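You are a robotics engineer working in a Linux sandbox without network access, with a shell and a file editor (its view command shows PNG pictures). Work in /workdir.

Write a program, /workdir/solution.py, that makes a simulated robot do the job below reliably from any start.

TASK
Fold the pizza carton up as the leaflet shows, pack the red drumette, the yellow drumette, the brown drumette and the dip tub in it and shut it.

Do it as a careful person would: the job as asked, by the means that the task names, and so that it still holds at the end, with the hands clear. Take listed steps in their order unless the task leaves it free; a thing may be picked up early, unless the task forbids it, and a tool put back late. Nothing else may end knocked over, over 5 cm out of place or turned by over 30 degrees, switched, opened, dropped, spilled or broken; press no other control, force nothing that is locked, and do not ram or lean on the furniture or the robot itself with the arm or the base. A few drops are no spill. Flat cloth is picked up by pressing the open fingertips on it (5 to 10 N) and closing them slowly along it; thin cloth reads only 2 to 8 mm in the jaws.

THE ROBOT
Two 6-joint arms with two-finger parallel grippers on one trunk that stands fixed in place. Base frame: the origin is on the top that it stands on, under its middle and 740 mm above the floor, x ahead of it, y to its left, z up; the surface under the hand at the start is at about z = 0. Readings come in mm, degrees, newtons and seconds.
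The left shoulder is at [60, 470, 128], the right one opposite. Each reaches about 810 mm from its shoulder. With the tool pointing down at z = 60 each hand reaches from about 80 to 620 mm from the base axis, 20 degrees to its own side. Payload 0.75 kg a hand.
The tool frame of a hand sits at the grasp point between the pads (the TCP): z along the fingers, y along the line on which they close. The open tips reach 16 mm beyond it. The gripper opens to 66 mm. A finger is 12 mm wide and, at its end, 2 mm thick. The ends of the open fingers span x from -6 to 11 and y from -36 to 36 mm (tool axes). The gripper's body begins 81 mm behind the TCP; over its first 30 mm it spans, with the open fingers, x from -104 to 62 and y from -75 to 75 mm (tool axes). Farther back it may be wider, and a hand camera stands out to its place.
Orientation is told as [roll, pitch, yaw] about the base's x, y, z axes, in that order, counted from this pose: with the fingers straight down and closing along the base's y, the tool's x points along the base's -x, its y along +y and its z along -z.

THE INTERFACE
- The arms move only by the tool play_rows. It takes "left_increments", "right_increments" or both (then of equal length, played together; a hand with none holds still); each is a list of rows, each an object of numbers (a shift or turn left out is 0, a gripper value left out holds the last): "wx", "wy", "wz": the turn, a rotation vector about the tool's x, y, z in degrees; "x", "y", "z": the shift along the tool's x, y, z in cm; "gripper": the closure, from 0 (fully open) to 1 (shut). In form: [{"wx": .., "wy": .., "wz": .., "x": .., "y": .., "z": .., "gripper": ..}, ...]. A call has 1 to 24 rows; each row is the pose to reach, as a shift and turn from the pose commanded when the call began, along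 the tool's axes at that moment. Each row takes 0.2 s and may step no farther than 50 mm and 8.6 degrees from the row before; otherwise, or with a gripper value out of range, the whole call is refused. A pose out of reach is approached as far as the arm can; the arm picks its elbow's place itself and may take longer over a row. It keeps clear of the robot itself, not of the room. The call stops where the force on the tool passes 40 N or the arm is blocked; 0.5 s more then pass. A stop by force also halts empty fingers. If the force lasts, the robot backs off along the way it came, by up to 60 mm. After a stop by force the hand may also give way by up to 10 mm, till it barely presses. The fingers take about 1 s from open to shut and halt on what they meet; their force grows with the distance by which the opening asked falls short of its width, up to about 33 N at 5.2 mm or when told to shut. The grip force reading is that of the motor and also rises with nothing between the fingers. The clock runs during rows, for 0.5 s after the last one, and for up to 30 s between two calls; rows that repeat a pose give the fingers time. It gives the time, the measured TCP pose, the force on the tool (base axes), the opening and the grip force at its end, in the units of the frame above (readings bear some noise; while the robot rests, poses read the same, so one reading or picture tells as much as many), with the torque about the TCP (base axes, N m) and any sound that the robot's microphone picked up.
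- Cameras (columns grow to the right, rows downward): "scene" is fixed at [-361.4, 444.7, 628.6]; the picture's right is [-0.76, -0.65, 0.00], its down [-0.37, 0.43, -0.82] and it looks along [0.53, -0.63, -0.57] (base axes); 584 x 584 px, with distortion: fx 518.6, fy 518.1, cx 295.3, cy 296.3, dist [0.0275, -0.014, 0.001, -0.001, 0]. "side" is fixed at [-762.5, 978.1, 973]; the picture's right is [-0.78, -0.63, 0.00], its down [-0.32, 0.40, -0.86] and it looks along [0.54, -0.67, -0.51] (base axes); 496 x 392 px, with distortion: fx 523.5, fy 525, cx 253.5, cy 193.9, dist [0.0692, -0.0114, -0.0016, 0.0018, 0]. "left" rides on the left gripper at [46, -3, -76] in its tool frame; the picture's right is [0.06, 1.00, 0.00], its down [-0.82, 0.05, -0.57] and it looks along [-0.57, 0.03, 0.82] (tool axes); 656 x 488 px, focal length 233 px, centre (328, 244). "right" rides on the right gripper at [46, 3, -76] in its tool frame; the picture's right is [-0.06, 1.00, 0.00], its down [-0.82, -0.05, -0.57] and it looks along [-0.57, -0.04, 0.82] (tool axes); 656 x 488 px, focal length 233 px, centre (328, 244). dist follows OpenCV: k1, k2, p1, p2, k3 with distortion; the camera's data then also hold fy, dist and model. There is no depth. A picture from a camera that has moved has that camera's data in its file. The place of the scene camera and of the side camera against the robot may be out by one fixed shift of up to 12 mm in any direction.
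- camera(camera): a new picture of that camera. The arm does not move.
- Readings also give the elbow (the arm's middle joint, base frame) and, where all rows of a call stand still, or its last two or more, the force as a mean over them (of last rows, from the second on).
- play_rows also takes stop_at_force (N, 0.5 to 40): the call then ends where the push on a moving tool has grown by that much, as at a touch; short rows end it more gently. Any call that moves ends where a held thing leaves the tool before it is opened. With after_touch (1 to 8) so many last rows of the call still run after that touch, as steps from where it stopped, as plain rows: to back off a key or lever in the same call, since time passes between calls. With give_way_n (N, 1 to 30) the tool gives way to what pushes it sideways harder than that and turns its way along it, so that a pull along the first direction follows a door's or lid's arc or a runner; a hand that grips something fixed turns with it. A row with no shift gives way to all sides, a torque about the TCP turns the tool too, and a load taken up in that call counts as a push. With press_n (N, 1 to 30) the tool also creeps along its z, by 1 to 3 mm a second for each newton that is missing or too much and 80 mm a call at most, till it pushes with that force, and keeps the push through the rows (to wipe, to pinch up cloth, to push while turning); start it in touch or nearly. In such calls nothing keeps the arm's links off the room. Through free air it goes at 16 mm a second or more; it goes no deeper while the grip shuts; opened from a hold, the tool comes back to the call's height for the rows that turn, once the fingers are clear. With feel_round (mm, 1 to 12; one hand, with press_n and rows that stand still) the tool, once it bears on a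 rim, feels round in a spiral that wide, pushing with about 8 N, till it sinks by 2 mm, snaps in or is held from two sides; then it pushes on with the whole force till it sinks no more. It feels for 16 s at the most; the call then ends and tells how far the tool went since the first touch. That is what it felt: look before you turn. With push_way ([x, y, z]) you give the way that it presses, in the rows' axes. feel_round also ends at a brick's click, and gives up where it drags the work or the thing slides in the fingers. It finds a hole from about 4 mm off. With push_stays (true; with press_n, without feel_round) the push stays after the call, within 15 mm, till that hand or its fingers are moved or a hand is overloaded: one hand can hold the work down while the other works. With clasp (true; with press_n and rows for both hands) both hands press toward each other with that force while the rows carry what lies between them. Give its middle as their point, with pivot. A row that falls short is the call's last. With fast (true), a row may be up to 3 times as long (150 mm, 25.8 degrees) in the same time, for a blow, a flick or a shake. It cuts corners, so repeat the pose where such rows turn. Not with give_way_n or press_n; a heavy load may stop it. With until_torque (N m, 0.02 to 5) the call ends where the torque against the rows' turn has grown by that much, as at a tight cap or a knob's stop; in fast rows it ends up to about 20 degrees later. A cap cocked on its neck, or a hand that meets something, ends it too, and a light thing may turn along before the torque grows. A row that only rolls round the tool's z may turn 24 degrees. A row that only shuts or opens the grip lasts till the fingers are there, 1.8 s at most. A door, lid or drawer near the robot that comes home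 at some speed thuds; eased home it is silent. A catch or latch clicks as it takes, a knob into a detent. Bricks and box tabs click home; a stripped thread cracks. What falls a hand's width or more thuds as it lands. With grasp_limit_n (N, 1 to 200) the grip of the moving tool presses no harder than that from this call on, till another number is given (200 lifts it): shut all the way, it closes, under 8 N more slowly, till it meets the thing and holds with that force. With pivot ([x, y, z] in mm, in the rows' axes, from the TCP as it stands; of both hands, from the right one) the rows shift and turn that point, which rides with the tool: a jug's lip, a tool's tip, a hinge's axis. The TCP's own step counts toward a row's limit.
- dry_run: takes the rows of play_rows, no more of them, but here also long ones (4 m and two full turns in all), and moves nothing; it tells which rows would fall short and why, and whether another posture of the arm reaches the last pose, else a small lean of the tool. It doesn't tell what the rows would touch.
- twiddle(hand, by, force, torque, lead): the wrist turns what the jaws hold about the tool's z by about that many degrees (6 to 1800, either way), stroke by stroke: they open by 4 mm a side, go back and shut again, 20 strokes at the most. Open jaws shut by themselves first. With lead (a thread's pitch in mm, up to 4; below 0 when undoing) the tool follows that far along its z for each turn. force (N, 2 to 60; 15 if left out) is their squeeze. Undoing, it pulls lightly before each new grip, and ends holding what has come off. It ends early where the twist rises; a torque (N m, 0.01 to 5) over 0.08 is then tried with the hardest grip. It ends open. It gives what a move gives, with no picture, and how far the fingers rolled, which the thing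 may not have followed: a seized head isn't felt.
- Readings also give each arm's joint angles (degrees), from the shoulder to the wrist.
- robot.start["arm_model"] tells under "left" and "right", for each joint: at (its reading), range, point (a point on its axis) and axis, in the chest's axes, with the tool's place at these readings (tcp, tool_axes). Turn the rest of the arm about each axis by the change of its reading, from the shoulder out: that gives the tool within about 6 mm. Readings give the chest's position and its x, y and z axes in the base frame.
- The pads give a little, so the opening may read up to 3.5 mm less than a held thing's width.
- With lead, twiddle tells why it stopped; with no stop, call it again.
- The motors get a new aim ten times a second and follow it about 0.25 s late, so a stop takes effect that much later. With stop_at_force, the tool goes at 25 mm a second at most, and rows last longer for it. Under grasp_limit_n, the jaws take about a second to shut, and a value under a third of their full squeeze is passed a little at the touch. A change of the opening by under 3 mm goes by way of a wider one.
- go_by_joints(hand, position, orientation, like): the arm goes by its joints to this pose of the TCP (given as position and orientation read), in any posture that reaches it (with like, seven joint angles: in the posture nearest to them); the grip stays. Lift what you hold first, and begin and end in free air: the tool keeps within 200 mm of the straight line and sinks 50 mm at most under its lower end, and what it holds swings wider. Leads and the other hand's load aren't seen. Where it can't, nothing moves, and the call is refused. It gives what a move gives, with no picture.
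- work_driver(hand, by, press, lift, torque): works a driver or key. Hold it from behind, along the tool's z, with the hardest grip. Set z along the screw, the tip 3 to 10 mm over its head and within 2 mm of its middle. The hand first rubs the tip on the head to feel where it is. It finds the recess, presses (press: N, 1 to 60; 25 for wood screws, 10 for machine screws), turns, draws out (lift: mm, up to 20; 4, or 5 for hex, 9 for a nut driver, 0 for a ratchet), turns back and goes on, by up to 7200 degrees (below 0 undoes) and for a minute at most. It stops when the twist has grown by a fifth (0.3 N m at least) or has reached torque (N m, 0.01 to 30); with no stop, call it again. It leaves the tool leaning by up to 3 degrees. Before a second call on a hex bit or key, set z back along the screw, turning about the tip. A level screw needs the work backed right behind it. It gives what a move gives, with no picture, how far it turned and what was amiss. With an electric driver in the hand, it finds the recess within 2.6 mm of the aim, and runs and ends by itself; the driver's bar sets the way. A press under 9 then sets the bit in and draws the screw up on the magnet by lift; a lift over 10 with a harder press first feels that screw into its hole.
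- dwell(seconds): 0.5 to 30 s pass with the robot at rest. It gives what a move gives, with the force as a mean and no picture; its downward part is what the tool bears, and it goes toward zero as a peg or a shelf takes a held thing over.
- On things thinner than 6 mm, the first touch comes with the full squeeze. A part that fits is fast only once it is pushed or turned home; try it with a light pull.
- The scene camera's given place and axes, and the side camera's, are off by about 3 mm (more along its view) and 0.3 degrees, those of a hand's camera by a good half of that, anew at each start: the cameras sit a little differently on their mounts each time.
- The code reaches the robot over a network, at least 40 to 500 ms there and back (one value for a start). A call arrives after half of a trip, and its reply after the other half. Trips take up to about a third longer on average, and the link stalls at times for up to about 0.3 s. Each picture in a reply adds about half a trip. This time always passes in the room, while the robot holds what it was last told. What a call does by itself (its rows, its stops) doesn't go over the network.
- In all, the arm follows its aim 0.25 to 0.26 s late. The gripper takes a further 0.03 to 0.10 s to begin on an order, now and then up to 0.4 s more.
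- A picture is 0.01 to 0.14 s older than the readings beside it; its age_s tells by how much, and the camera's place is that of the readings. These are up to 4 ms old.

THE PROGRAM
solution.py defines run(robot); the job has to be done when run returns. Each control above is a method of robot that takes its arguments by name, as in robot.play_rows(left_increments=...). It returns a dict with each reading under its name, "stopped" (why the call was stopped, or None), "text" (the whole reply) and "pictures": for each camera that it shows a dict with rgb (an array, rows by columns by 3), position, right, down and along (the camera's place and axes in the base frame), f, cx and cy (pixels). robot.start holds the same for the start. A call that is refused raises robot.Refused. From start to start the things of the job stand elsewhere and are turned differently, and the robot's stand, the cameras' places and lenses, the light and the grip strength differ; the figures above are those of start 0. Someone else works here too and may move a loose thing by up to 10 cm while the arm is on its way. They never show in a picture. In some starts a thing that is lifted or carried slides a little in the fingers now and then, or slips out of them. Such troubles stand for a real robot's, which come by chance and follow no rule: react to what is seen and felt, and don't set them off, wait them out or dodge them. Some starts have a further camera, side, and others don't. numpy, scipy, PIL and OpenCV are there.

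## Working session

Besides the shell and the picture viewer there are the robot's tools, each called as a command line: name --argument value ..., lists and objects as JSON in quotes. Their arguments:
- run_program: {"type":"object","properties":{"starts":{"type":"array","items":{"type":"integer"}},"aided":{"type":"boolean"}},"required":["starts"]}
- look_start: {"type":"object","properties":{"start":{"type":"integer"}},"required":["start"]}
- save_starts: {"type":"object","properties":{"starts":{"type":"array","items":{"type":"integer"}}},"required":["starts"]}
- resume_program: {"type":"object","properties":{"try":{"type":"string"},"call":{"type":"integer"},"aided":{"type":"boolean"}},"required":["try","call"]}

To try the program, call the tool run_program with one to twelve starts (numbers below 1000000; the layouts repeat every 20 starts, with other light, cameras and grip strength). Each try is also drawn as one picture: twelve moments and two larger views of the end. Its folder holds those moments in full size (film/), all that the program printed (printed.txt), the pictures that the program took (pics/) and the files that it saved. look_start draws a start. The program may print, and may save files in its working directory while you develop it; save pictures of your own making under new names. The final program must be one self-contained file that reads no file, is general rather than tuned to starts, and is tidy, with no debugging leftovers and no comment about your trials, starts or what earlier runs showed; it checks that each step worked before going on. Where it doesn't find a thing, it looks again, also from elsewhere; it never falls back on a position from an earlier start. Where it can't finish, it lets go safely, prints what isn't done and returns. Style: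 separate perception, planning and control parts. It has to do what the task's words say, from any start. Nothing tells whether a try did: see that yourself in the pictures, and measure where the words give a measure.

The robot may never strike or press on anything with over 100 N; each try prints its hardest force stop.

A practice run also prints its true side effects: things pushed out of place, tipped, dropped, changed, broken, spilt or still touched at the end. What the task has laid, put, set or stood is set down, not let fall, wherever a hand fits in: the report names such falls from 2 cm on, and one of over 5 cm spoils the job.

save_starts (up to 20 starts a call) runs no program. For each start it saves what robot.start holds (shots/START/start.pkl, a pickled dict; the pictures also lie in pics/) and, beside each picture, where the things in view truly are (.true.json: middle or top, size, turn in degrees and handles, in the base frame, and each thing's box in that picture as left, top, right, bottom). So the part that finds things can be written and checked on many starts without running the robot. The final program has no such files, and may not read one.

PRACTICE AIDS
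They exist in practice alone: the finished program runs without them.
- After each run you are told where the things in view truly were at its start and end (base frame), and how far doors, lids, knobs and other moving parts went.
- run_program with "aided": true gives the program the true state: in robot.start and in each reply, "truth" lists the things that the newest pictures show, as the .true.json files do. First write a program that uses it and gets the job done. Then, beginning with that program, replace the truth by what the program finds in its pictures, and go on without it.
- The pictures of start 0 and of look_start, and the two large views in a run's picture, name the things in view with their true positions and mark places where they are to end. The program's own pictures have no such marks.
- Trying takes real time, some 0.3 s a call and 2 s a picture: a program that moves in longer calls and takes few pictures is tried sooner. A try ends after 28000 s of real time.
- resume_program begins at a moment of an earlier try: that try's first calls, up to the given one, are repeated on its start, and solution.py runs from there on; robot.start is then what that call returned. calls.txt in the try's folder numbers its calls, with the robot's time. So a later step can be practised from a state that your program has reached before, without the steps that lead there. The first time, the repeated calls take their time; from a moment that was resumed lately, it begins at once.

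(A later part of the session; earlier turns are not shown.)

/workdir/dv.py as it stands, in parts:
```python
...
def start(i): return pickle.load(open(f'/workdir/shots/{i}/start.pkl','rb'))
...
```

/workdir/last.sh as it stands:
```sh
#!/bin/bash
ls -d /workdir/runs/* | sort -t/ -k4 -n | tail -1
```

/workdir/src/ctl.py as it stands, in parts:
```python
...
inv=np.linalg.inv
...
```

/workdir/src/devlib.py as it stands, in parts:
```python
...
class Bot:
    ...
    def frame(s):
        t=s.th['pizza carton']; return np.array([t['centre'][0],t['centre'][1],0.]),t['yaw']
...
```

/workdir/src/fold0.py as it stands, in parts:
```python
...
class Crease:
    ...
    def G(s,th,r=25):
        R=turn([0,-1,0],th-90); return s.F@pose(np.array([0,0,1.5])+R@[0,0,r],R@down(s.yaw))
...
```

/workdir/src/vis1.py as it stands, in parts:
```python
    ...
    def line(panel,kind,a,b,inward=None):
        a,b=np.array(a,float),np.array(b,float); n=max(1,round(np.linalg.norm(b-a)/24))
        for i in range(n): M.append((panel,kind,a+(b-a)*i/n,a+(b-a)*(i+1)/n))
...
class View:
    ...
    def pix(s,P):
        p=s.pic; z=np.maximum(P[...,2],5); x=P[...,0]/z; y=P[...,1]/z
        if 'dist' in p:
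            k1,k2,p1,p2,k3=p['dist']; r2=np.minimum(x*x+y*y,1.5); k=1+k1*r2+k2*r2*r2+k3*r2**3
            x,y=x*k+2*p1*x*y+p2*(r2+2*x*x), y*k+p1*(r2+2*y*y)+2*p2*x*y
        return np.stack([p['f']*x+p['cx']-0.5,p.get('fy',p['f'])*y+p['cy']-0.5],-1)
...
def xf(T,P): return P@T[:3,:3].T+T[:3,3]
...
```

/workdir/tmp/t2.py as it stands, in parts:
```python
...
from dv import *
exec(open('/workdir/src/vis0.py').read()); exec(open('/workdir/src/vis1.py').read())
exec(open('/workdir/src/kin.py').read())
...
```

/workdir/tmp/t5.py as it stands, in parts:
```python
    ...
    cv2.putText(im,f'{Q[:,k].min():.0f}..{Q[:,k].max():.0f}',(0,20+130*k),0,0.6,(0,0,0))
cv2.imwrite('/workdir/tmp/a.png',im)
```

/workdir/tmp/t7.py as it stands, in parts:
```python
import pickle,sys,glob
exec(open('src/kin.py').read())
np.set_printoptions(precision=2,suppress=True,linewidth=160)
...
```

```bash
cd /workdir && cat $(./last.sh)/log.txt | grep -v jump; ls $(./last.sh) $(./last.sh)/pics
```

```text
2 look right q0.48 n62 m6.4 d[5.0 -2.7 -3.7 0.7 2.2 2.8] carton[142.0 -191.1 -159.1] C[142, -191, 2] y-159 
4 look right q0.54 n52 m4.0 d[1.2 1.8 1.1 -0.2 -0.1 0.2] carton[142.0 -191.1 -159.2] C[142, -191, 2] y-159 
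7 look left q0.52 n69 m1.7 d[2.7 -0.9 1.6 0.5 -1.0 2.8] carton[142.0 -191.2 -159.3] C[142, -191, 2] y-159 
9 look left q0.58 n44 m1.4 d[0.3 0.7 -0.1 -0.0 0.1 0.2] carton[142.0 -191.2 -159.3] C[142, -191, 2] y-159 
keepout 20 0 90 right hand would fall short: row 1 (row 1: the arm would meet the robot's body; short by 12.0 mm and 0.0 degrees; no clear posture reaches the last pose from here; it does with the tool turned by [11.
keepout 20 90 130 
keepout 20 180 90 
keepout 20 270 80 
keepout 80 0 90 right hand would fall short: row 1 (row 1: the arm would meet the robot's body; short by 4.0 mm and 0.0 degrees; no clear posture reaches the last pose from here; it does with the tool turned by [0.0,
keepout 80 90 120 
keepout 80 180 90 
keepout 80 270 60 
keepout 150 0 50 every row is in reach
keepout 150 90 50 
keepout 150 180 50 
keepout 150 270 50 
/workdir/runs/035_start17:
calls.txt
film
film.png
geo.pkl
log.txt
pics
printed.txt
solution.py

/workdir/runs/035_start17/pics:
000_left.json
000_left.png
000_right.json
000_right.png
000_scene.json
000_scene.png
000_side.json
000_side.png
002_right.json
002_right.png
004_right.json
004_right.png
008_left.json
008_left.png
010_left.json
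010_left.png
015_left.json
015_left.png
019_left.json
019_left.png
022_left.json
022_left.png
026_left.json
026_left.png
029_left.json
029_left.png
032_right.json
032_right.png
```

```bash
cd /workdir && cat > tmp/t8.py <<'E'
import pickle,sys,cv2
exec(open('src/kin.py').read()); exec(open('src/vis0.py').read()); exec(open('src/vis1.py').read())
D=pickle.load(open('runs/035_start17/geo.pkl','rb')); ims=[]
def warp(k,F,ur,vr,s):
    h,Tc,TL,TR,pic,_,_=D[k]; v=View(pic)
    us=np.arange(*ur,1/s); vs=np.arange(*vr,1/s); U,V=np.meshgrid(us,vs)
    P=xf(np.linalg.inv(Tc)@F(TL,TR),np.stack([U,V,0*U],-1)); uv=v.pix(P).astype(np.float32)
    im=cv2.remap(pic['rgb'],uv[...,0],uv[...,1],cv2.INTER_CUBIC); im=(255*(im/255.)**0.55).astype(np.uint8)
    for u in range(int(np.ceil(ur[0]/50))*50,ur[1],50):
        cv2.line(im,(int((u-ur[0])*s),0),(int((u-ur[0])*s),im.shape[0]),(0,255,0),1); cv2.putText(im,str(u),(int((u-ur[0])*s),10),0,.4,(255,255,0))
    for u in range(int(np.ceil(vr[0]/50))*50,vr[1],50):
        cv2.line(im,(0,int((u-vr[0])*s)),(im.shape[1],int((u-vr[0])*s)),(0,255,0),1); cv2.putText(im,str(u),(0,int((u-vr[0])*s)),0,.4,(255,255,0))
    return im
K=sorted(D); print(K)
def B(a,b,c): 
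    T=np.eye(4); T[:3,:3]=np.c_[a,b,c]; return T
for k in K[:3]: print(k,(np.linalg.inv(D[k][3])@D[k][1])[:3,3].round())
ims=[warp(K[0],lambda L,R:R@B([0,1,0],[0,0,1],[1,0,0]),(-140,140),(-260,30),1.5),warp(K[1],lambda L,R:R@B([0,1,0],[0,0,1],[1,0,0]),(-140,140),(-260,30),1.5),warp(K[2],lambda L,R:R@B([1,0,0],[0,0,1],[0,-1,0]),(-140,140),(-260,30),1.5)]
a=np.hstack(ims)
c=D[K[3]][1][:3,3]; n=c[:2]/np.linalg.norm(c[:2])
p=warp(K[3],lambda L,R:B([-n[1],n[0],0],[0,0,-1],[*n,0]),(-140,140),(-260,30),1.5)
def sh(T,x,y,z): T=T.copy(); T[:3,3]=x,y,z; return T
q=warp(K[5],lambda L,R:sh(B([1,0,0],[0,-1,0],[0,0,-1]),60,-470,15),(-160,120),(-230,60),1.5)
r=warp(K[4],lambda L,R:sh(B([1,0,0],[0,-1,0],[0,0,-1]),60,-470,15),(-140,140),(-230,60),1.5)
cv2.imwrite('tmp/a.png',np.vstack([a,np.hstack([p,q,r])])[:,:,::-1])
E
python3 tmp/t8.py
```

```text
[13, 16, 19, 22, 24, 27]
13 [-281.    0. -110.]
16 [-281.   -2. -108.]
19 [  -2.  282. -110.]
```

View /workdir/tmp/a.png

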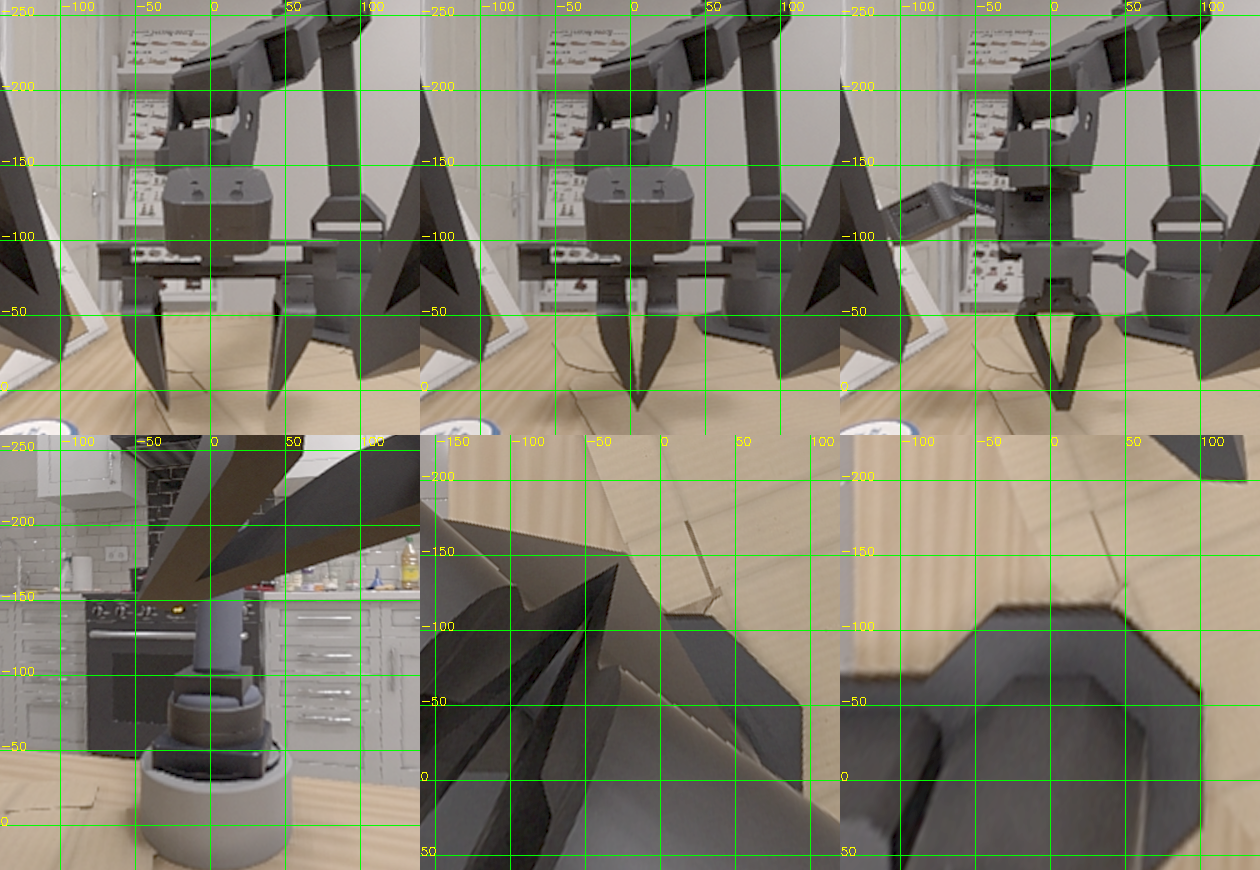

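```bash
cd /workdir
mkdir -p p && cat > p/a_geo.py <<'E'
"""Folds the pizza carton, packs the three drumettes and the dip tub in it and shuts it.

Parts: geometry, models (arm and carton), perception, planning, control, skills, the job.
Lengths are in mm, angles in degrees, forces in N; poses are 4x4 matrices.
"""
import itertools

import cv2
import numpy as np
from scipy import ndimage, sparse
from scipy.sparse import csgraph
from scipy.spatial.transform import Rotation

# ======================================================================================
# Geometry
# ======================================================================================

inv = np.linalg.inv
norm = np.linalg.norm
X, Y, Z = np.eye(3)


def sin(deg):
    return np.sin(np.radians(deg))


def cos(deg):
    return np.cos(np.radians(deg))


def atan2(y, x):
    return np.degrees(np.arctan2(y, x))


def wrap(deg):
    return (deg + 180.0) % 360.0 - 180.0


def turn(axis, deg):
    """Rotation matrix about an axis; an array of angles gives an array of matrices."""
    k = np.asarray(axis, float) / norm(axis)
    cross = np.array([[0, -k[2], k[1]], [k[2], 0, -k[0]], [-k[1], k[0], 0]])
    deg = np.asarray(deg, float)[..., None, None]
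    return np.eye(3) + sin(deg) * cross + (1 - cos(deg)) * cross @ cross


def rotvec(rot):
    return Rotation.from_matrix(rot).as_rotvec(degrees=True)


def from_rotvec(vec):
    return Rotation.from_rotvec(vec, degrees=True).as_matrix()


def pose(point=(0, 0, 0), rot=np.eye(3)):
    point = np.asarray(point, float)
    out = np.zeros(np.broadcast_shapes(point.shape[:-1], rot.shape[:-2]) + (4, 4))
    out[..., :3, :3], out[..., :3, 3], out[..., 3, 3] = rot, point, 1
    return out


def flat_pose(place):
    """Pose of a thing on the table from its (x, y, yaw)."""
    place = np.asarray(place, float)
    return pose(place * [1, 1, 0], turn(Z, place[..., 2]))


def apply(frame, points):
    points = np.asarray(points, float)
    if points.ndim == 1:
        return frame[..., :3, :3] @ points + frame[..., :3, 3]
    return points @ np.swapaxes(frame[..., :3, :3], -1, -2) + frame[..., None, :3, 3]


def shifted(frame, shift):
    return pose(shift) @ frame


def blend(a, b, share):
    rot = a[:3, :3] @ from_rotvec(rotvec(a[:3, :3].T @ b[:3, :3]) * share)
    return pose(a[:3, 3] + (b[:3, 3] - a[:3, 3]) * share, rot)


class Trouble(Exception):
    """A step did not work out."""


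E
cat > p/b_model.py <<'E'
# ======================================================================================
# Models: the arms
# ======================================================================================

HANDS = ("left", "right")
OTHER = {"left": "right", "right": "left"}
MIRROR = {"left": -1.0, "right": 1.0}
SHOULDER = {"left": np.array([60, 470, 127.9]), "right": np.array([60, -470, 127.9])}
UPPER_ARM, FOREARM, HAND_LENGTH, ELBOW_KINK = 305.9, 300.0, 199.7, 11.31
JOINT_RANGE = np.array([[-175, 175], [-104, 70], [2, 178], [-175, 175], [8, 126], [-175, 175.0]])
WRIST_TO_TOOL = turn(Y, 90)
TOOL_DOWN = np.diag([-1.0, 1.0, -1.0])
FULL_OPENING = 66.0
FINGERTIP = np.array([3.0, 0.0, 15.5])

# Balls (x, y, z, radius in the tool frame) that cover the gripper behind its fingers.
GRIPPER_BALLS = np.array([
    [0, 0, -35, 24], [-20, -64, -86, 14], [-20, 64, -86, 14], [16, -64, -86, 14], [16, 64, -86, 14],
    [0, -36, -75, 28], [0, 36, -75, 28], [52, 0, -82, 14], [-82, 0, -120, 34], [-8, 0, -120, 40],
    [0, 0, -160, 38], [0, 0, -200, 38]], float)


def arm_chain(hand, q):
    """Tool pose, and a point on and the direction of each joint's axis."""
    side, shoulder = MIRROR[hand], SHOULDER[hand]
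    waist = turn(Z, side * q[0])
    elbow = shoulder + waist @ turn(Y, q[1] + ELBOW_KINK) @ (UPPER_ARM * Z)
    fore = waist @ turn(Y, q[1] + q[2] - 90)
    wrist = elbow + fore @ (FOREARM * X)
    rolled = fore @ turn(X, side * q[3])
    pitched = rolled @ turn(Y, q[4])
    end = pitched @ turn(X, side * q[5])
    tool = pose(wrist + end @ (HAND_LENGTH * X), end @ WRIST_TO_TOOL)
    points = np.array([shoulder, shoulder, elbow, wrist, wrist, wrist])
    axes = np.array([side * Z, waist[:, 1], waist[:, 1], side * fore[:, 0], rolled[:, 1], side * pitched[:, 0]])
    return tool, points, axes


def tool_pose(hand, q):
    return arm_chain(hand, q)[0]


def joints_for(hand, tool):
    """Joint angles (elbow up) for any array of tool poses; NaN where out of reach."""
    side = MIRROR[hand]
    end = tool[..., :3, :3] @ WRIST_TO_TOOL.T
    wrist = tool[..., :3, 3] - end[..., 0] * HAND_LENGTH - SHOULDER[hand]
    waist = atan2(wrist[..., 1], wrist[..., 0])
    out, height, span = np.hypot(wrist[..., 0], wrist[..., 1]), wrist[..., 2], norm(wrist, axis=-1)
    bend = (UPPER_ARM ** 2 + span ** 2 - FOREARM ** 2) / (2 * UPPER_ARM * span)
    upper = atan2(out, height) - np.degrees(np.arccos(np.where(np.abs(bend) < 0.995, bend, np.nan)))
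    slope = atan2(UPPER_ARM * cos(upper) - height, out - UPPER_ARM * sin(upper))
    m = np.swapaxes(turn(Z, waist) @ turn(Y, slope), -1, -2) @ end
    return np.stack([side * waist, upper - ELBOW_KINK, slope + 90 - upper + ELBOW_KINK,
                     side * atan2(m[..., 1, 0], -m[..., 2, 0]), np.degrees(np.arccos(np.clip(m[..., 0, 0], -1, 1))),
                     side * atan2(m[..., 0, 1], m[..., 0, 2])], -1)


def joint_margin(q):
    """Degrees left to the nearest joint limit."""
    return np.nan_to_num(np.minimum(q - JOINT_RANGE[:, 0], JOINT_RANGE[:, 1] - q).min(-1), nan=-99.0)


def arm_balls(hand, tool, q):
    """Middles and radii of balls that cover the gripper, the forearm and the elbow."""
    heading, upper = MIRROR[hand] * q[..., 0], q[..., 1] + ELBOW_KINK
    elbow = SHOULDER[hand] + UPPER_ARM * np.stack([cos(heading) * sin(upper), sin(heading) * sin(upper), cos(upper)], -1)
    gripper = apply(tool, GRIPPER_BALLS[:, :3])
    wrist = gripper[..., -1:, :]
    forearm = wrist + (elbow[..., None, :] - wrist) * np.array([0.2, 0.4, 0.6, 0.8, 1.0])[:, None]
    return np.concatenate([gripper, forearm], -2), np.r_[GRIPPER_BALLS[:, 3], np.full(5, 36.0)]


def joint_lag(hand, q, way):
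    """How far the soft joints rest behind their aim: sag, and friction against their last way."""
    tool, points, axes = arm_chain(hand, q)
    masses = ((points[2], 0.5, 2), (points[3], 0.5, 3), ((points[3] + tool[:3, 3]) / 2, 1.0, 6))
    load = np.array([sum(mass * np.cross(at - points[j], -Z) @ axes[j] for at, mass, joints in masses if j < joints)
                     for j in range(6)]) / 600
    friction = np.array([0.17, 0.37, 0.18, 0.13, 0.24, 0.23]) + np.array([0, 0.54, 0.34, 0, 0, 0]) * np.abs(load)
    return np.array([0, -1, -0.5, -2.5, -0.7, 0]) * load + way * friction


def joint_spring(hand, q, force, at):
    """How far the joints' aim has to lead for the tool's point `at` to exert a force."""
    tool, points, axes = arm_chain(hand, q)
    torque = (np.cross((apply(tool, at) - points) / 1000, force) * axes).sum(1)
    return np.array([0.44, 0.21, 0.22, 0.55, 0.25, 2.2]) * torque


def pointing(yaw, lean=0.0, towards=0.0):
    """Tool pointing down and turned by yaw, with its body leaning to the heading `towards`."""
    return turn([-sin(towards), cos(towards), 0], lean) @ turn(Z, yaw) @ TOOL_DOWN


def with_tip_at(point, rot, sideways=0.0):
    """Tool pose that puts the fingertips' middle (or a point beside it, along y) at a point."""
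    return pose(np.asarray(point, float) - rot @ (FINGERTIP + sideways * Y), rot)


# ======================================================================================
# Models: the carton
# ======================================================================================
# Its frame lies on the table under the middle of the bottom, y towards the lid. A panel is
# given by its parent, a point on its crease, the way it points when flat, and its outline.

CARD = 3.0


def _band(half_width, y0, y1):
    return [(-half_width, y0), (half_width, y0), (half_width, y1), (-half_width, y1)]


def _panels():
    panels = {
        "bottom": (None, (0, 0), 0, _band(91.5, -86.5, 86.5)),
        "front wall": ("bottom", (0, -86.5), -90, _band(91.5, -134.5, -86.5)),
        "wall top": ("front wall", (0, -134.5), -90, _band(88, -141.2, -134.5)),
        "inner wall": ("wall top", (0, -141.2), -90, _band(88, -186.5, -141.2)),
        "back wall": ("bottom", (0, 86.5), 90, _band(91.5, 86.5, 134.5)),
        "lid": ("back wall", (0, 134.5), 90, _band(86.5, 134.5, 298.3)),
        "flap": ("lid", (0, 298.3), 90, [(-82, 298.3), (82, 298.3), (71, 336), (-71, 336)]),
    }
    for name, sign in (("right", 1), ("left", -1)):
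        for part, parent, crease, heading, outline in (
                ("side", "bottom", (91.5, 0), 0, [(91.5, -83.2), (139.5, -83.2), (139.5, 83.2), (91.5, 83.2)]),
                ("front ear", f"{name} side", (116, -83.2), -90,
                 [(94.5, -83.2), (138.5, -83.2), (138.5, -121), (129, -142), (94.5, -142)]),
                ("back ear", f"{name} side", (116, 83.2), 90,
                 [(94.5, 83.2), (138.5, 83.2), (138.5, 119), (129, 138.5), (94.5, 138.5)]),
                ("wing", "lid", (86.5, 232), 0, [(86.5, 141), (98, 146), (112, 162), (124, 186), (124, 278), (86.5, 294)])):
            panels[f"{name} {part}"] = (parent, (sign * crease[0], crease[1]), heading if heading or sign > 0 else 180,
                                        [(sign * x, y) for x, y in outline])
    return {name: dict(parent=parent, crease=flat_pose([*crease, heading]), outline=np.array(outline, float))
            for name, (parent, crease, heading, outline) in panels.items()}


PANELS = _panels()
PANEL_WIDTH = {"left side": 48.0, "right side": 48.0, "left wing": 37.5, "right wing": 37.5, "flap": 37.7,
               "inner wall": 45.3}


def panel_frames(angles):
    """For each panel, the pose that takes its points from the flat blank to the folded one."""
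    frames = {}
    for name, panel in PANELS.items():
        hinge = shifted(panel["crease"], CARD / 2 * Z)
        fold = hinge @ pose(rot=turn(-Y, angles.get(name, 0.0))) @ inv(hinge)
        frames[name] = frames[panel["parent"]] @ fold if panel["parent"] else np.eye(4)
    return frames


def carton_points(angles, spacing=20.0):
    """Points along the outlines of all panels, in the carton's frame."""
    frames, points = panel_frames(angles), []
    for name, panel in PANELS.items():
        corners = np.c_[panel["outline"], np.full(len(panel["outline"]), CARD / 2)]
        for a, b in zip(corners, np.roll(corners, 1, 0)):
            count = int(np.ceil(norm(a - b) / spacing))
            points.append(apply(frames[name], np.linspace(a, b, count, endpoint=False)))
    return np.vstack(points)


def springs_back_to(folded):
    """The angle that a crease keeps after it was folded this far."""
    return max(0.0, 0.62 * (folded - 12.0))


E
cat > tmp/t9.py <<'E'
exec(open('p/a_geo.py').read()); exec(open('p/b_model.py').read())
ns={}; exec(open('src/kin.py').read(),ns); exec(open('src/vis0.py').read(),ns)
rng=np.random.default_rng(0)
for h in HANDS:
    q=rng.uniform([0,-30,40,-60,30,-100],[90,40,120,60,110,100],(5,6))
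    T=np.array([tool_pose(h,a) for a in q]); print(abs(T-np.array([ns['fk'](h,a) for a in q])).max(),abs(joints_for(h,T)-q).max())
F=panel_frames({'left side':80,'left front ear':70,'front wall':40,'lid':30,'right wing':20,'right back ear':33,'right side':20}); G=ns['panel_frames']({'LS':80,'LFE':70,'FW':40,'LID':30,'RW':20,'RBE':33,'RS':20})
for a,b in(('left front ear','LFE'),('inner wall','IW'),('right wing','RW'),('right back ear','RBE')): print(abs(F[a]-G[b]).max())
print(pointing(0,30,0)[:,2], len(carton_points({})))
E
python3 tmp/t9.py; python3 -c "
from dv import *
for i in range(20):
    s=start(i); print(i,list(s['pictures']),s['left_position'],s['right_position'],s['pictures']['scene']['position'],s['chest position'] if 'chest position' in s else [k for k in s if 'chest' in k])
print(list(s))"
```

```text
2.842170943040401e-14 1.4210854715202004e-13
2.842170943040401e-14 2.842170943040401e-14
0 ['scene', 'right', 'left', 'side'] [340.4, 98.5, 205.8] [358.8, -215.1, 206.9] [-361.4  444.7  628.6] [-0.1, 0.1, 127.9]
1 ['scene', 'right', 'left', 'side'] [334.0, 118.0, 205.2] [365.7, -203.1, 206.8] [-250.2  501.1  608. ] [0.0, -0.2, 127.9]
2 ['scene', 'right', 'left', 'side'] [308.5, 283.0, 332.2] [290.1, -11.9, 204.6] [-347.9  454.4  889.9] [-0.0, -0.1, 128.2]
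3 ['scene', 'right', 'left', 'side'] [290.3, -5.7, 204.4] [301.8, -290.0, 331.4] [-473.9 -562.9 1148.6] [0.0, -0.0, 128.2]
4 ['scene', 'right', 'left', 'side'] [337.3, 108.6, 245.0] [376.3, -182.9, 206.9] [-97.2 353.9 905.7] [0.2, 0.1, 128.0]
5 ['scene', 'right', 'left', 'side'] [352.1, 40.5, 204.8] [275.4, -223.3, 302.9] [-246.4  439.5  724.8] [0.0, 0.0, 127.9]
6 ['scene', 'right', 'left', 'side'] [301.6, 186.2, 293.4] [282.4, -65.9, 269.9] [-412.   428.4  687.2] [0.1, -0.0, 127.8]
7 ['scene', 'right', 'left', 'side'] [350.6, 51.0, 204.6] [322.3, -267.3, 285.6] [ -488.4 -1064.8  1389.3] [0.2, 0.1, 128.1]
8 ['scene', 'right', 'left', 'side'] [290.0, -10.7, 204.5] [291.1, -301.1, 336.6] [-163.4  393.9  737.4] [0.0, 0.1, 128.1]
9 ['scene', 'right', 'left', 'side'] [289.6, 0.5, 204.3] [289.0, -421.5, 311.3] [-101.5  403.8  664.7] [0.2, -0.0, 128.0]
10 ['scene', 'right', 'left', 'side'] [347.0, 71.6, 205.3] [295.0, -196.3, 299.0] [-383.   401.2 1176.9] [-0.0, 0.0, 128.1]
11 ['scene', 'right', 'left', 'side'] [349.0, 60.0, 205.5] [315.5, -326.8, 250.6] [-543.1  514.8  923.3] [-0.0, -0.0, 128.3]
12 ['scene', 'right', 'left', 'side'] [289.3, 14.3, 204.7] [299.9, -292.0, 318.8] [-294.2 -160.6 1376.9] [0.2, -0.1, 128.1]
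13 ['scene', 'right', 'left', 'side'] [289.9, -8.2, 204.8] [324.7, -359.9, 314.3] [-138.2  296.3  782.9] [0.0, 0.0, 128.1]
14 ['scene', 'right', 'left', 'side'] [396.5, 470.2, 255.1] [276.3, -415.4, 260.4] [-573.9  919.3  871.3] [-0.2, 0.0, 128.0]
15 ['scene', 'right', 'left', 'side'] [378.8, 177.4, 206.7] [334.2, -116.3, 240.8] [-320.1  356.4  753.7] [0.1, 0.0, 127.7]
16 ['scene', 'right', 'left', 'side'] [342.7, 90.9, 204.9] [408.1, -346.8, 248.4] [-174.6  453.6  726.9] [0.0, 0.1, 128.0]
17 ['scene', 'right', 'left', 'side'] [342.7, 90.1, 205.4] [357.9, -215.7, 206.9] [-146.4  332.6  836.3] [0.0, -0.1, 127.9]
18 ['scene', 'right', 'left', 'side'] [328.0, 133.2, 228.9] [310.8, -169.3, 207.4] [-457.7 -802.5 1152. ] [-0.1, 0.1, 127.9]
19 ['scene', 'right', 'left', 'side'] [334.3, 252.2, 278.8] [289.3, -22.7, 227.9] [-521.7  658.7  933.6] [0.0, -0.0, 128.0]
['stopped', 'text', 'time_s', 'left_position', 'left_orientation', 'left_wrist_force', 'left_wrist_torque', 'left_opening', 'left_gripper_force', 'left_joint angles', 'left_elbow', 'right_position', 'right_orientation', 'right_wrist_force', 'right_wrist_torque', 'right_opening', 'right_gripper_force', 'right_joint angles', 'right_elbow', 'chest position', 'chest axes', 'pictures', 'arm_model']Traceback (most recent call last):
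  File "/workdir/tmp/t9.py", line 7, in <module>
    F=panel_frames({'left side':80,'left front ear':70,'front wall':40,'lid':30,'right wing':20,'right back ear':33,'right side':20}); G=ns['panel_frames']({'LS':80,'LFE':70,'FW':40,'LID':30,'RW':20,'RBE':33,'RS':20})
                                                                                                                                         ~~^^^^^^^^^^^^^^^^
KeyError: 'panel_frames'
```

```bash
cd /workdir && ls && wc -l p/* src/* && cat p/a_geo.py p/b_model.py
```

```text
__pycache__
dv.py
exp
last.sh
mk.sh
mont.py
p
pics
runs
shots
solution.py
src
start0
tmp
   87 p/a_geo.py
  168 p/b_model.py
  146 src/ctl.py
   67 src/devlib.py
   33 src/fold0.py
   29 src/kin.py
   25 src/vis0.py
  124 src/vis1.py
  679 total
"""Folds the pizza carton, packs the three drumettes and the dip tub in it and shuts it.

Parts: geometry, models (arm and carton), perception, planning, control, skills, the job.
Lengths are in mm, angles in degrees, forces in N; poses are 4x4 matrices.
"""
import itertools

import cv2
import numpy as np
from scipy import ndimage, sparse
from scipy.sparse import csgraph
from scipy.spatial.transform import Rotation

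# ======================================================================================
# Geometry
# ======================================================================================

inv = np.linalg.inv
norm = np.linalg.norm
X, Y, Z = np.eye(3)


def sin(deg):
    return np.sin(np.radians(deg))


def cos(deg):
    return np.cos(np.radians(deg))


def atan2(y, x):
    return np.degrees(np.arctan2(y, x))


def wrap(deg):
    return (deg + 180.0) % 360.0 - 180.0


def turn(axis, deg):
    """Rotation matrix about an axis; an array of angles gives an array of matrices."""
    k = np.asarray(axis, float) / norm(axis)
    cross = np.array([[0, -k[2], k[1]], [k[2], 0, -k[0]], [-k[1], k[0], 0]])
    deg = np.asarray(deg, float)[..., None, None]
    return np.eye(3) + sin(deg) * cross + (1 - cos(deg)) * cross @ cross


def rotvec(rot):
    return Rotation.from_matrix(rot).as_rotvec(degrees=True)


def from_rotvec(vec):
    return Rotation.from_rotvec(vec, degrees=True).as_matrix()


def pose(point=(0, 0, 0), rot=np.eye(3)):
    point = np.asarray(point, float)
    out = np.zeros(np.broadcast_shapes(point.shape[:-1], rot.shape[:-2]) + (4, 4))
    out[..., :3, :3], out[..., :3, 3], out[..., 3, 3] = rot, point, 1
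    return out


def flat_pose(place):
    """Pose of a thing on the table from its (x, y, yaw)."""
    place = np.asarray(place, float)
    return pose(place * [1, 1, 0], turn(Z, place[..., 2]))


def apply(frame, points):
    points = np.asarray(points, float)
    if points.ndim == 1:
        return frame[..., :3, :3] @ points + frame[..., :3, 3]
    return points @ np.swapaxes(frame[..., :3, :3], -1, -2) + frame[..., None, :3, 3]


def shifted(frame, shift):
    return pose(shift) @ frame


def blend(a, b, share):
    rot = a[:3, :3] @ from_rotvec(rotvec(a[:3, :3].T @ b[:3, :3]) * share)
    return pose(a[:3, 3] + (b[:3, 3] - a[:3, 3]) * share, rot)


class Trouble(Exception):
    """A step did not work out."""


# ======================================================================================
# Models: the arms
# ======================================================================================

HANDS = ("left", "right")
OTHER = {"left": "right", "right": "left"}
MIRROR = {"left": -1.0, "right": 1.0}
SHOULDER = {"left": np.array([60, 470, 127.9]), "right": np.array([60, -470, 127.9])}
UPPER_ARM, FOREARM, HAND_LENGTH, ELBOW_KINK = 305.9, 300.0, 199.7, 11.31
JOINT_RANGE = np.array([[-175, 175], [-104, 70], [2, 178], [-175, 175], [8, 126], [-175, 175.0]])
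WRIST_TO_TOOL = turn(Y, 90)
TOOL_DOWN = np.diag([-1.0, 1.0, -1.0])
FULL_OPENING = 66.0
FINGERTIP = np.array([3.0, 0.0, 15.5])

# Balls (x, y, z, radius in the tool frame) that cover the gripper behind its fingers.
GRIPPER_BALLS = np.array([
    [0, 0, -35, 24], [-20, -64, -86, 14], [-20, 64, -86, 14], [16, -64, -86, 14], [16, 64, -86, 14],
    [0, -36, -75, 28], [0, 36, -75, 28], [52, 0, -82, 14], [-82, 0, -120, 34], [-8, 0, -120, 40],
    [0, 0, -160, 38], [0, 0, -200, 38]], float)


def arm_chain(hand, q):
    """Tool pose, and a point on and the direction of each joint's axis."""
    side, shoulder = MIRROR[hand], SHOULDER[hand]
    waist = turn(Z, side * q[0])
    elbow = shoulder + waist @ turn(Y, q[1] + ELBOW_KINK) @ (UPPER_ARM * Z)
    fore = waist @ turn(Y, q[1] + q[2] - 90)
    wrist = elbow + fore @ (FOREARM * X)
    rolled = fore @ turn(X, side * q[3])
    pitched = rolled @ turn(Y, q[4])
    end = pitched @ turn(X, side * q[5])
    tool = pose(wrist + end @ (HAND_LENGTH * X), end @ WRIST_TO_TOOL)
    points = np.array([shoulder, shoulder, elbow, wrist, wrist, wrist])
    axes = np.array([side * Z, waist[:, 1], waist[:, 1], side * fore[:, 0], rolled[:, 1], side * pitched[:, 0]])
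    return tool, points, axes


def tool_pose(hand, q):
    return arm_chain(hand, q)[0]


def joints_for(hand, tool):
    """Joint angles (elbow up) for any array of tool poses; NaN where out of reach."""
    side = MIRROR[hand]
    end = tool[..., :3, :3] @ WRIST_TO_TOOL.T
    wrist = tool[..., :3, 3] - end[..., 0] * HAND_LENGTH - SHOULDER[hand]
    waist = atan2(wrist[..., 1], wrist[..., 0])
    out, height, span = np.hypot(wrist[..., 0], wrist[..., 1]), wrist[..., 2], norm(wrist, axis=-1)
    bend = (UPPER_ARM ** 2 + span ** 2 - FOREARM ** 2) / (2 * UPPER_ARM * span)
    upper = atan2(out, height) - np.degrees(np.arccos(np.where(np.abs(bend) < 0.995, bend, np.nan)))
    slope = atan2(UPPER_ARM * cos(upper) - height, out - UPPER_ARM * sin(upper))
    m = np.swapaxes(turn(Z, waist) @ turn(Y, slope), -1, -2) @ end
    return np.stack([side * waist, upper - ELBOW_KINK, slope + 90 - upper + ELBOW_KINK,
                     side * atan2(m[..., 1, 0], -m[..., 2, 0]), np.degrees(np.arccos(np.clip(m[..., 0, 0], -1, 1))),
                     side * atan2(m[..., 0, 1], m[..., 0, 2])], -1)


def joint_margin(q):
    """Degrees left to the nearest joint limit."""
    return np.nan_to_num(np.minimum(q - JOINT_RANGE[:, 0], JOINT_RANGE[:, 1] - q).min(-1), nan=-99.0)


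def arm_balls(hand, tool, q):
    """Middles and radii of balls that cover the gripper, the forearm and the elbow."""
    heading, upper = MIRROR[hand] * q[..., 0], q[..., 1] + ELBOW_KINK
    elbow = SHOULDER[hand] + UPPER_ARM * np.stack([cos(heading) * sin(upper), sin(heading) * sin(upper), cos(upper)], -1)
    gripper = apply(tool, GRIPPER_BALLS[:, :3])
    wrist = gripper[..., -1:, :]
    forearm = wrist + (elbow[..., None, :] - wrist) * np.array([0.2, 0.4, 0.6, 0.8, 1.0])[:, None]
    return np.concatenate([gripper, forearm], -2), np.r_[GRIPPER_BALLS[:, 3], np.full(5, 36.0)]


def joint_lag(hand, q, way):
    """How far the soft joints rest behind their aim: sag, and friction against their last way."""
    tool, points, axes = arm_chain(hand, q)
    masses = ((points[2], 0.5, 2), (points[3], 0.5, 3), ((points[3] + tool[:3, 3]) / 2, 1.0, 6))
    load = np.array([sum(mass * np.cross(at - points[j], -Z) @ axes[j] for at, mass, joints in masses if j < joints)
                     for j in range(6)]) / 600
    friction = np.array([0.17, 0.37, 0.18, 0.13, 0.24, 0.23]) + np.array([0, 0.54, 0.34, 0, 0, 0]) * np.abs(load)
    return np.array([0, -1, -0.5, -2.5, -0.7, 0]) * load + way * friction


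def joint_spring(hand, q, force, at):
    """How far the joints' aim has to lead for the tool's point `at` to exert a force."""
    tool, points, axes = arm_chain(hand, q)
    torque = (np.cross((apply(tool, at) - points) / 1000, force) * axes).sum(1)
    return np.array([0.44, 0.21, 0.22, 0.55, 0.25, 2.2]) * torque


def pointing(yaw, lean=0.0, towards=0.0):
    """Tool pointing down and turned by yaw, with its body leaning to the heading `towards`."""
    return turn([-sin(towards), cos(towards), 0], lean) @ turn(Z, yaw) @ TOOL_DOWN


def with_tip_at(point, rot, sideways=0.0):
    """Tool pose that puts the fingertips' middle (or a point beside it, along y) at a point."""
    return pose(np.asarray(point, float) - rot @ (FINGERTIP + sideways * Y), rot)


# ======================================================================================
# Models: the carton
# ======================================================================================
# Its frame lies on the table under the middle of the bottom, y towards the lid. A panel is
# given by its parent, a point on its crease, the way it points when flat, and its outline.

CARD = 3.0


def _band(half_width, y0, y1):
    return [(-half_width, y0), (half_width, y0), (half_width, y1), (-half_width, y1)]


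def _panels():
    panels = {
        "bottom": (None, (0, 0), 0, _band(91.5, -86.5, 86.5)),
        "front wall": ("bottom", (0, -86.5), -90, _band(91.5, -134.5, -86.5)),
        "wall top": ("front wall", (0, -134.5), -90, _band(88, -141.2, -134.5)),
        "inner wall": ("wall top", (0, -141.2), -90, _band(88, -186.5, -141.2)),
        "back wall": ("bottom", (0, 86.5), 90, _band(91.5, 86.5, 134.5)),
        "lid": ("back wall", (0, 134.5), 90, _band(86.5, 134.5, 298.3)),
        "flap": ("lid", (0, 298.3), 90, [(-82, 298.3), (82, 298.3), (71, 336), (-71, 336)]),
    }
    for name, sign in (("right", 1), ("left", -1)):
        for part, parent, crease, heading, outline in (
                ("side", "bottom", (91.5, 0), 0, [(91.5, -83.2), (139.5, -83.2), (139.5, 83.2), (91.5, 83.2)]),
                ("front ear", f"{name} side", (116, -83.2), -90,
                 [(94.5, -83.2), (138.5, -83.2), (138.5, -121), (129, -142), (94.5, -142)]),
                ("back ear", f"{name} side", (116, 83.2), 90,
                 [(94.5, 83.2), (138.5, 83.2), (138.5, 119), (129, 138.5), (94.5, 138.5)]),
                ("wing", "lid", (86.5, 232), 0, [(86.5, 141), (98, 146), (112, 162), (124, 186), (124, 278), (86.5, 294)])):
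            panels[f"{name} {part}"] = (parent, (sign * crease[0], crease[1]), heading if heading or sign > 0 else 180,
                                        [(sign * x, y) for x, y in outline])
    return {name: dict(parent=parent, crease=flat_pose([*crease, heading]), outline=np.array(outline, float))
            for name, (parent, crease, heading, outline) in panels.items()}


PANELS = _panels()
PANEL_WIDTH = {"left side": 48.0, "right side": 48.0, "left wing": 37.5, "right wing": 37.5, "flap": 37.7,
               "inner wall": 45.3}


def panel_frames(angles):
    """For each panel, the pose that takes its points from the flat blank to the folded one."""
    frames = {}
    for name, panel in PANELS.items():
        hinge = shifted(panel["crease"], CARD / 2 * Z)
        fold = hinge @ pose(rot=turn(-Y, angles.get(name, 0.0))) @ inv(hinge)
        frames[name] = frames[panel["parent"]] @ fold if panel["parent"] else np.eye(4)
    return frames


def carton_points(angles, spacing=20.0):
    """Points along the outlines of all panels, in the carton's frame."""
    frames, points = panel_frames(angles), []
    for name, panel in PANELS.items():
        corners = np.c_[panel["outline"], np.full(len(panel["outline"]), CARD / 2)]
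        for a, b in zip(corners, np.roll(corners, 1, 0)):
            count = int(np.ceil(norm(a - b) / spacing))
            points.append(apply(frames[name], np.linspace(a, b, count, endpoint=False)))
    return np.vstack(points)


def springs_back_to(folded):
    """The angle that a crease keeps after it was folded this far."""
    return max(0.0, 0.62 * (folded - 12.0))
```

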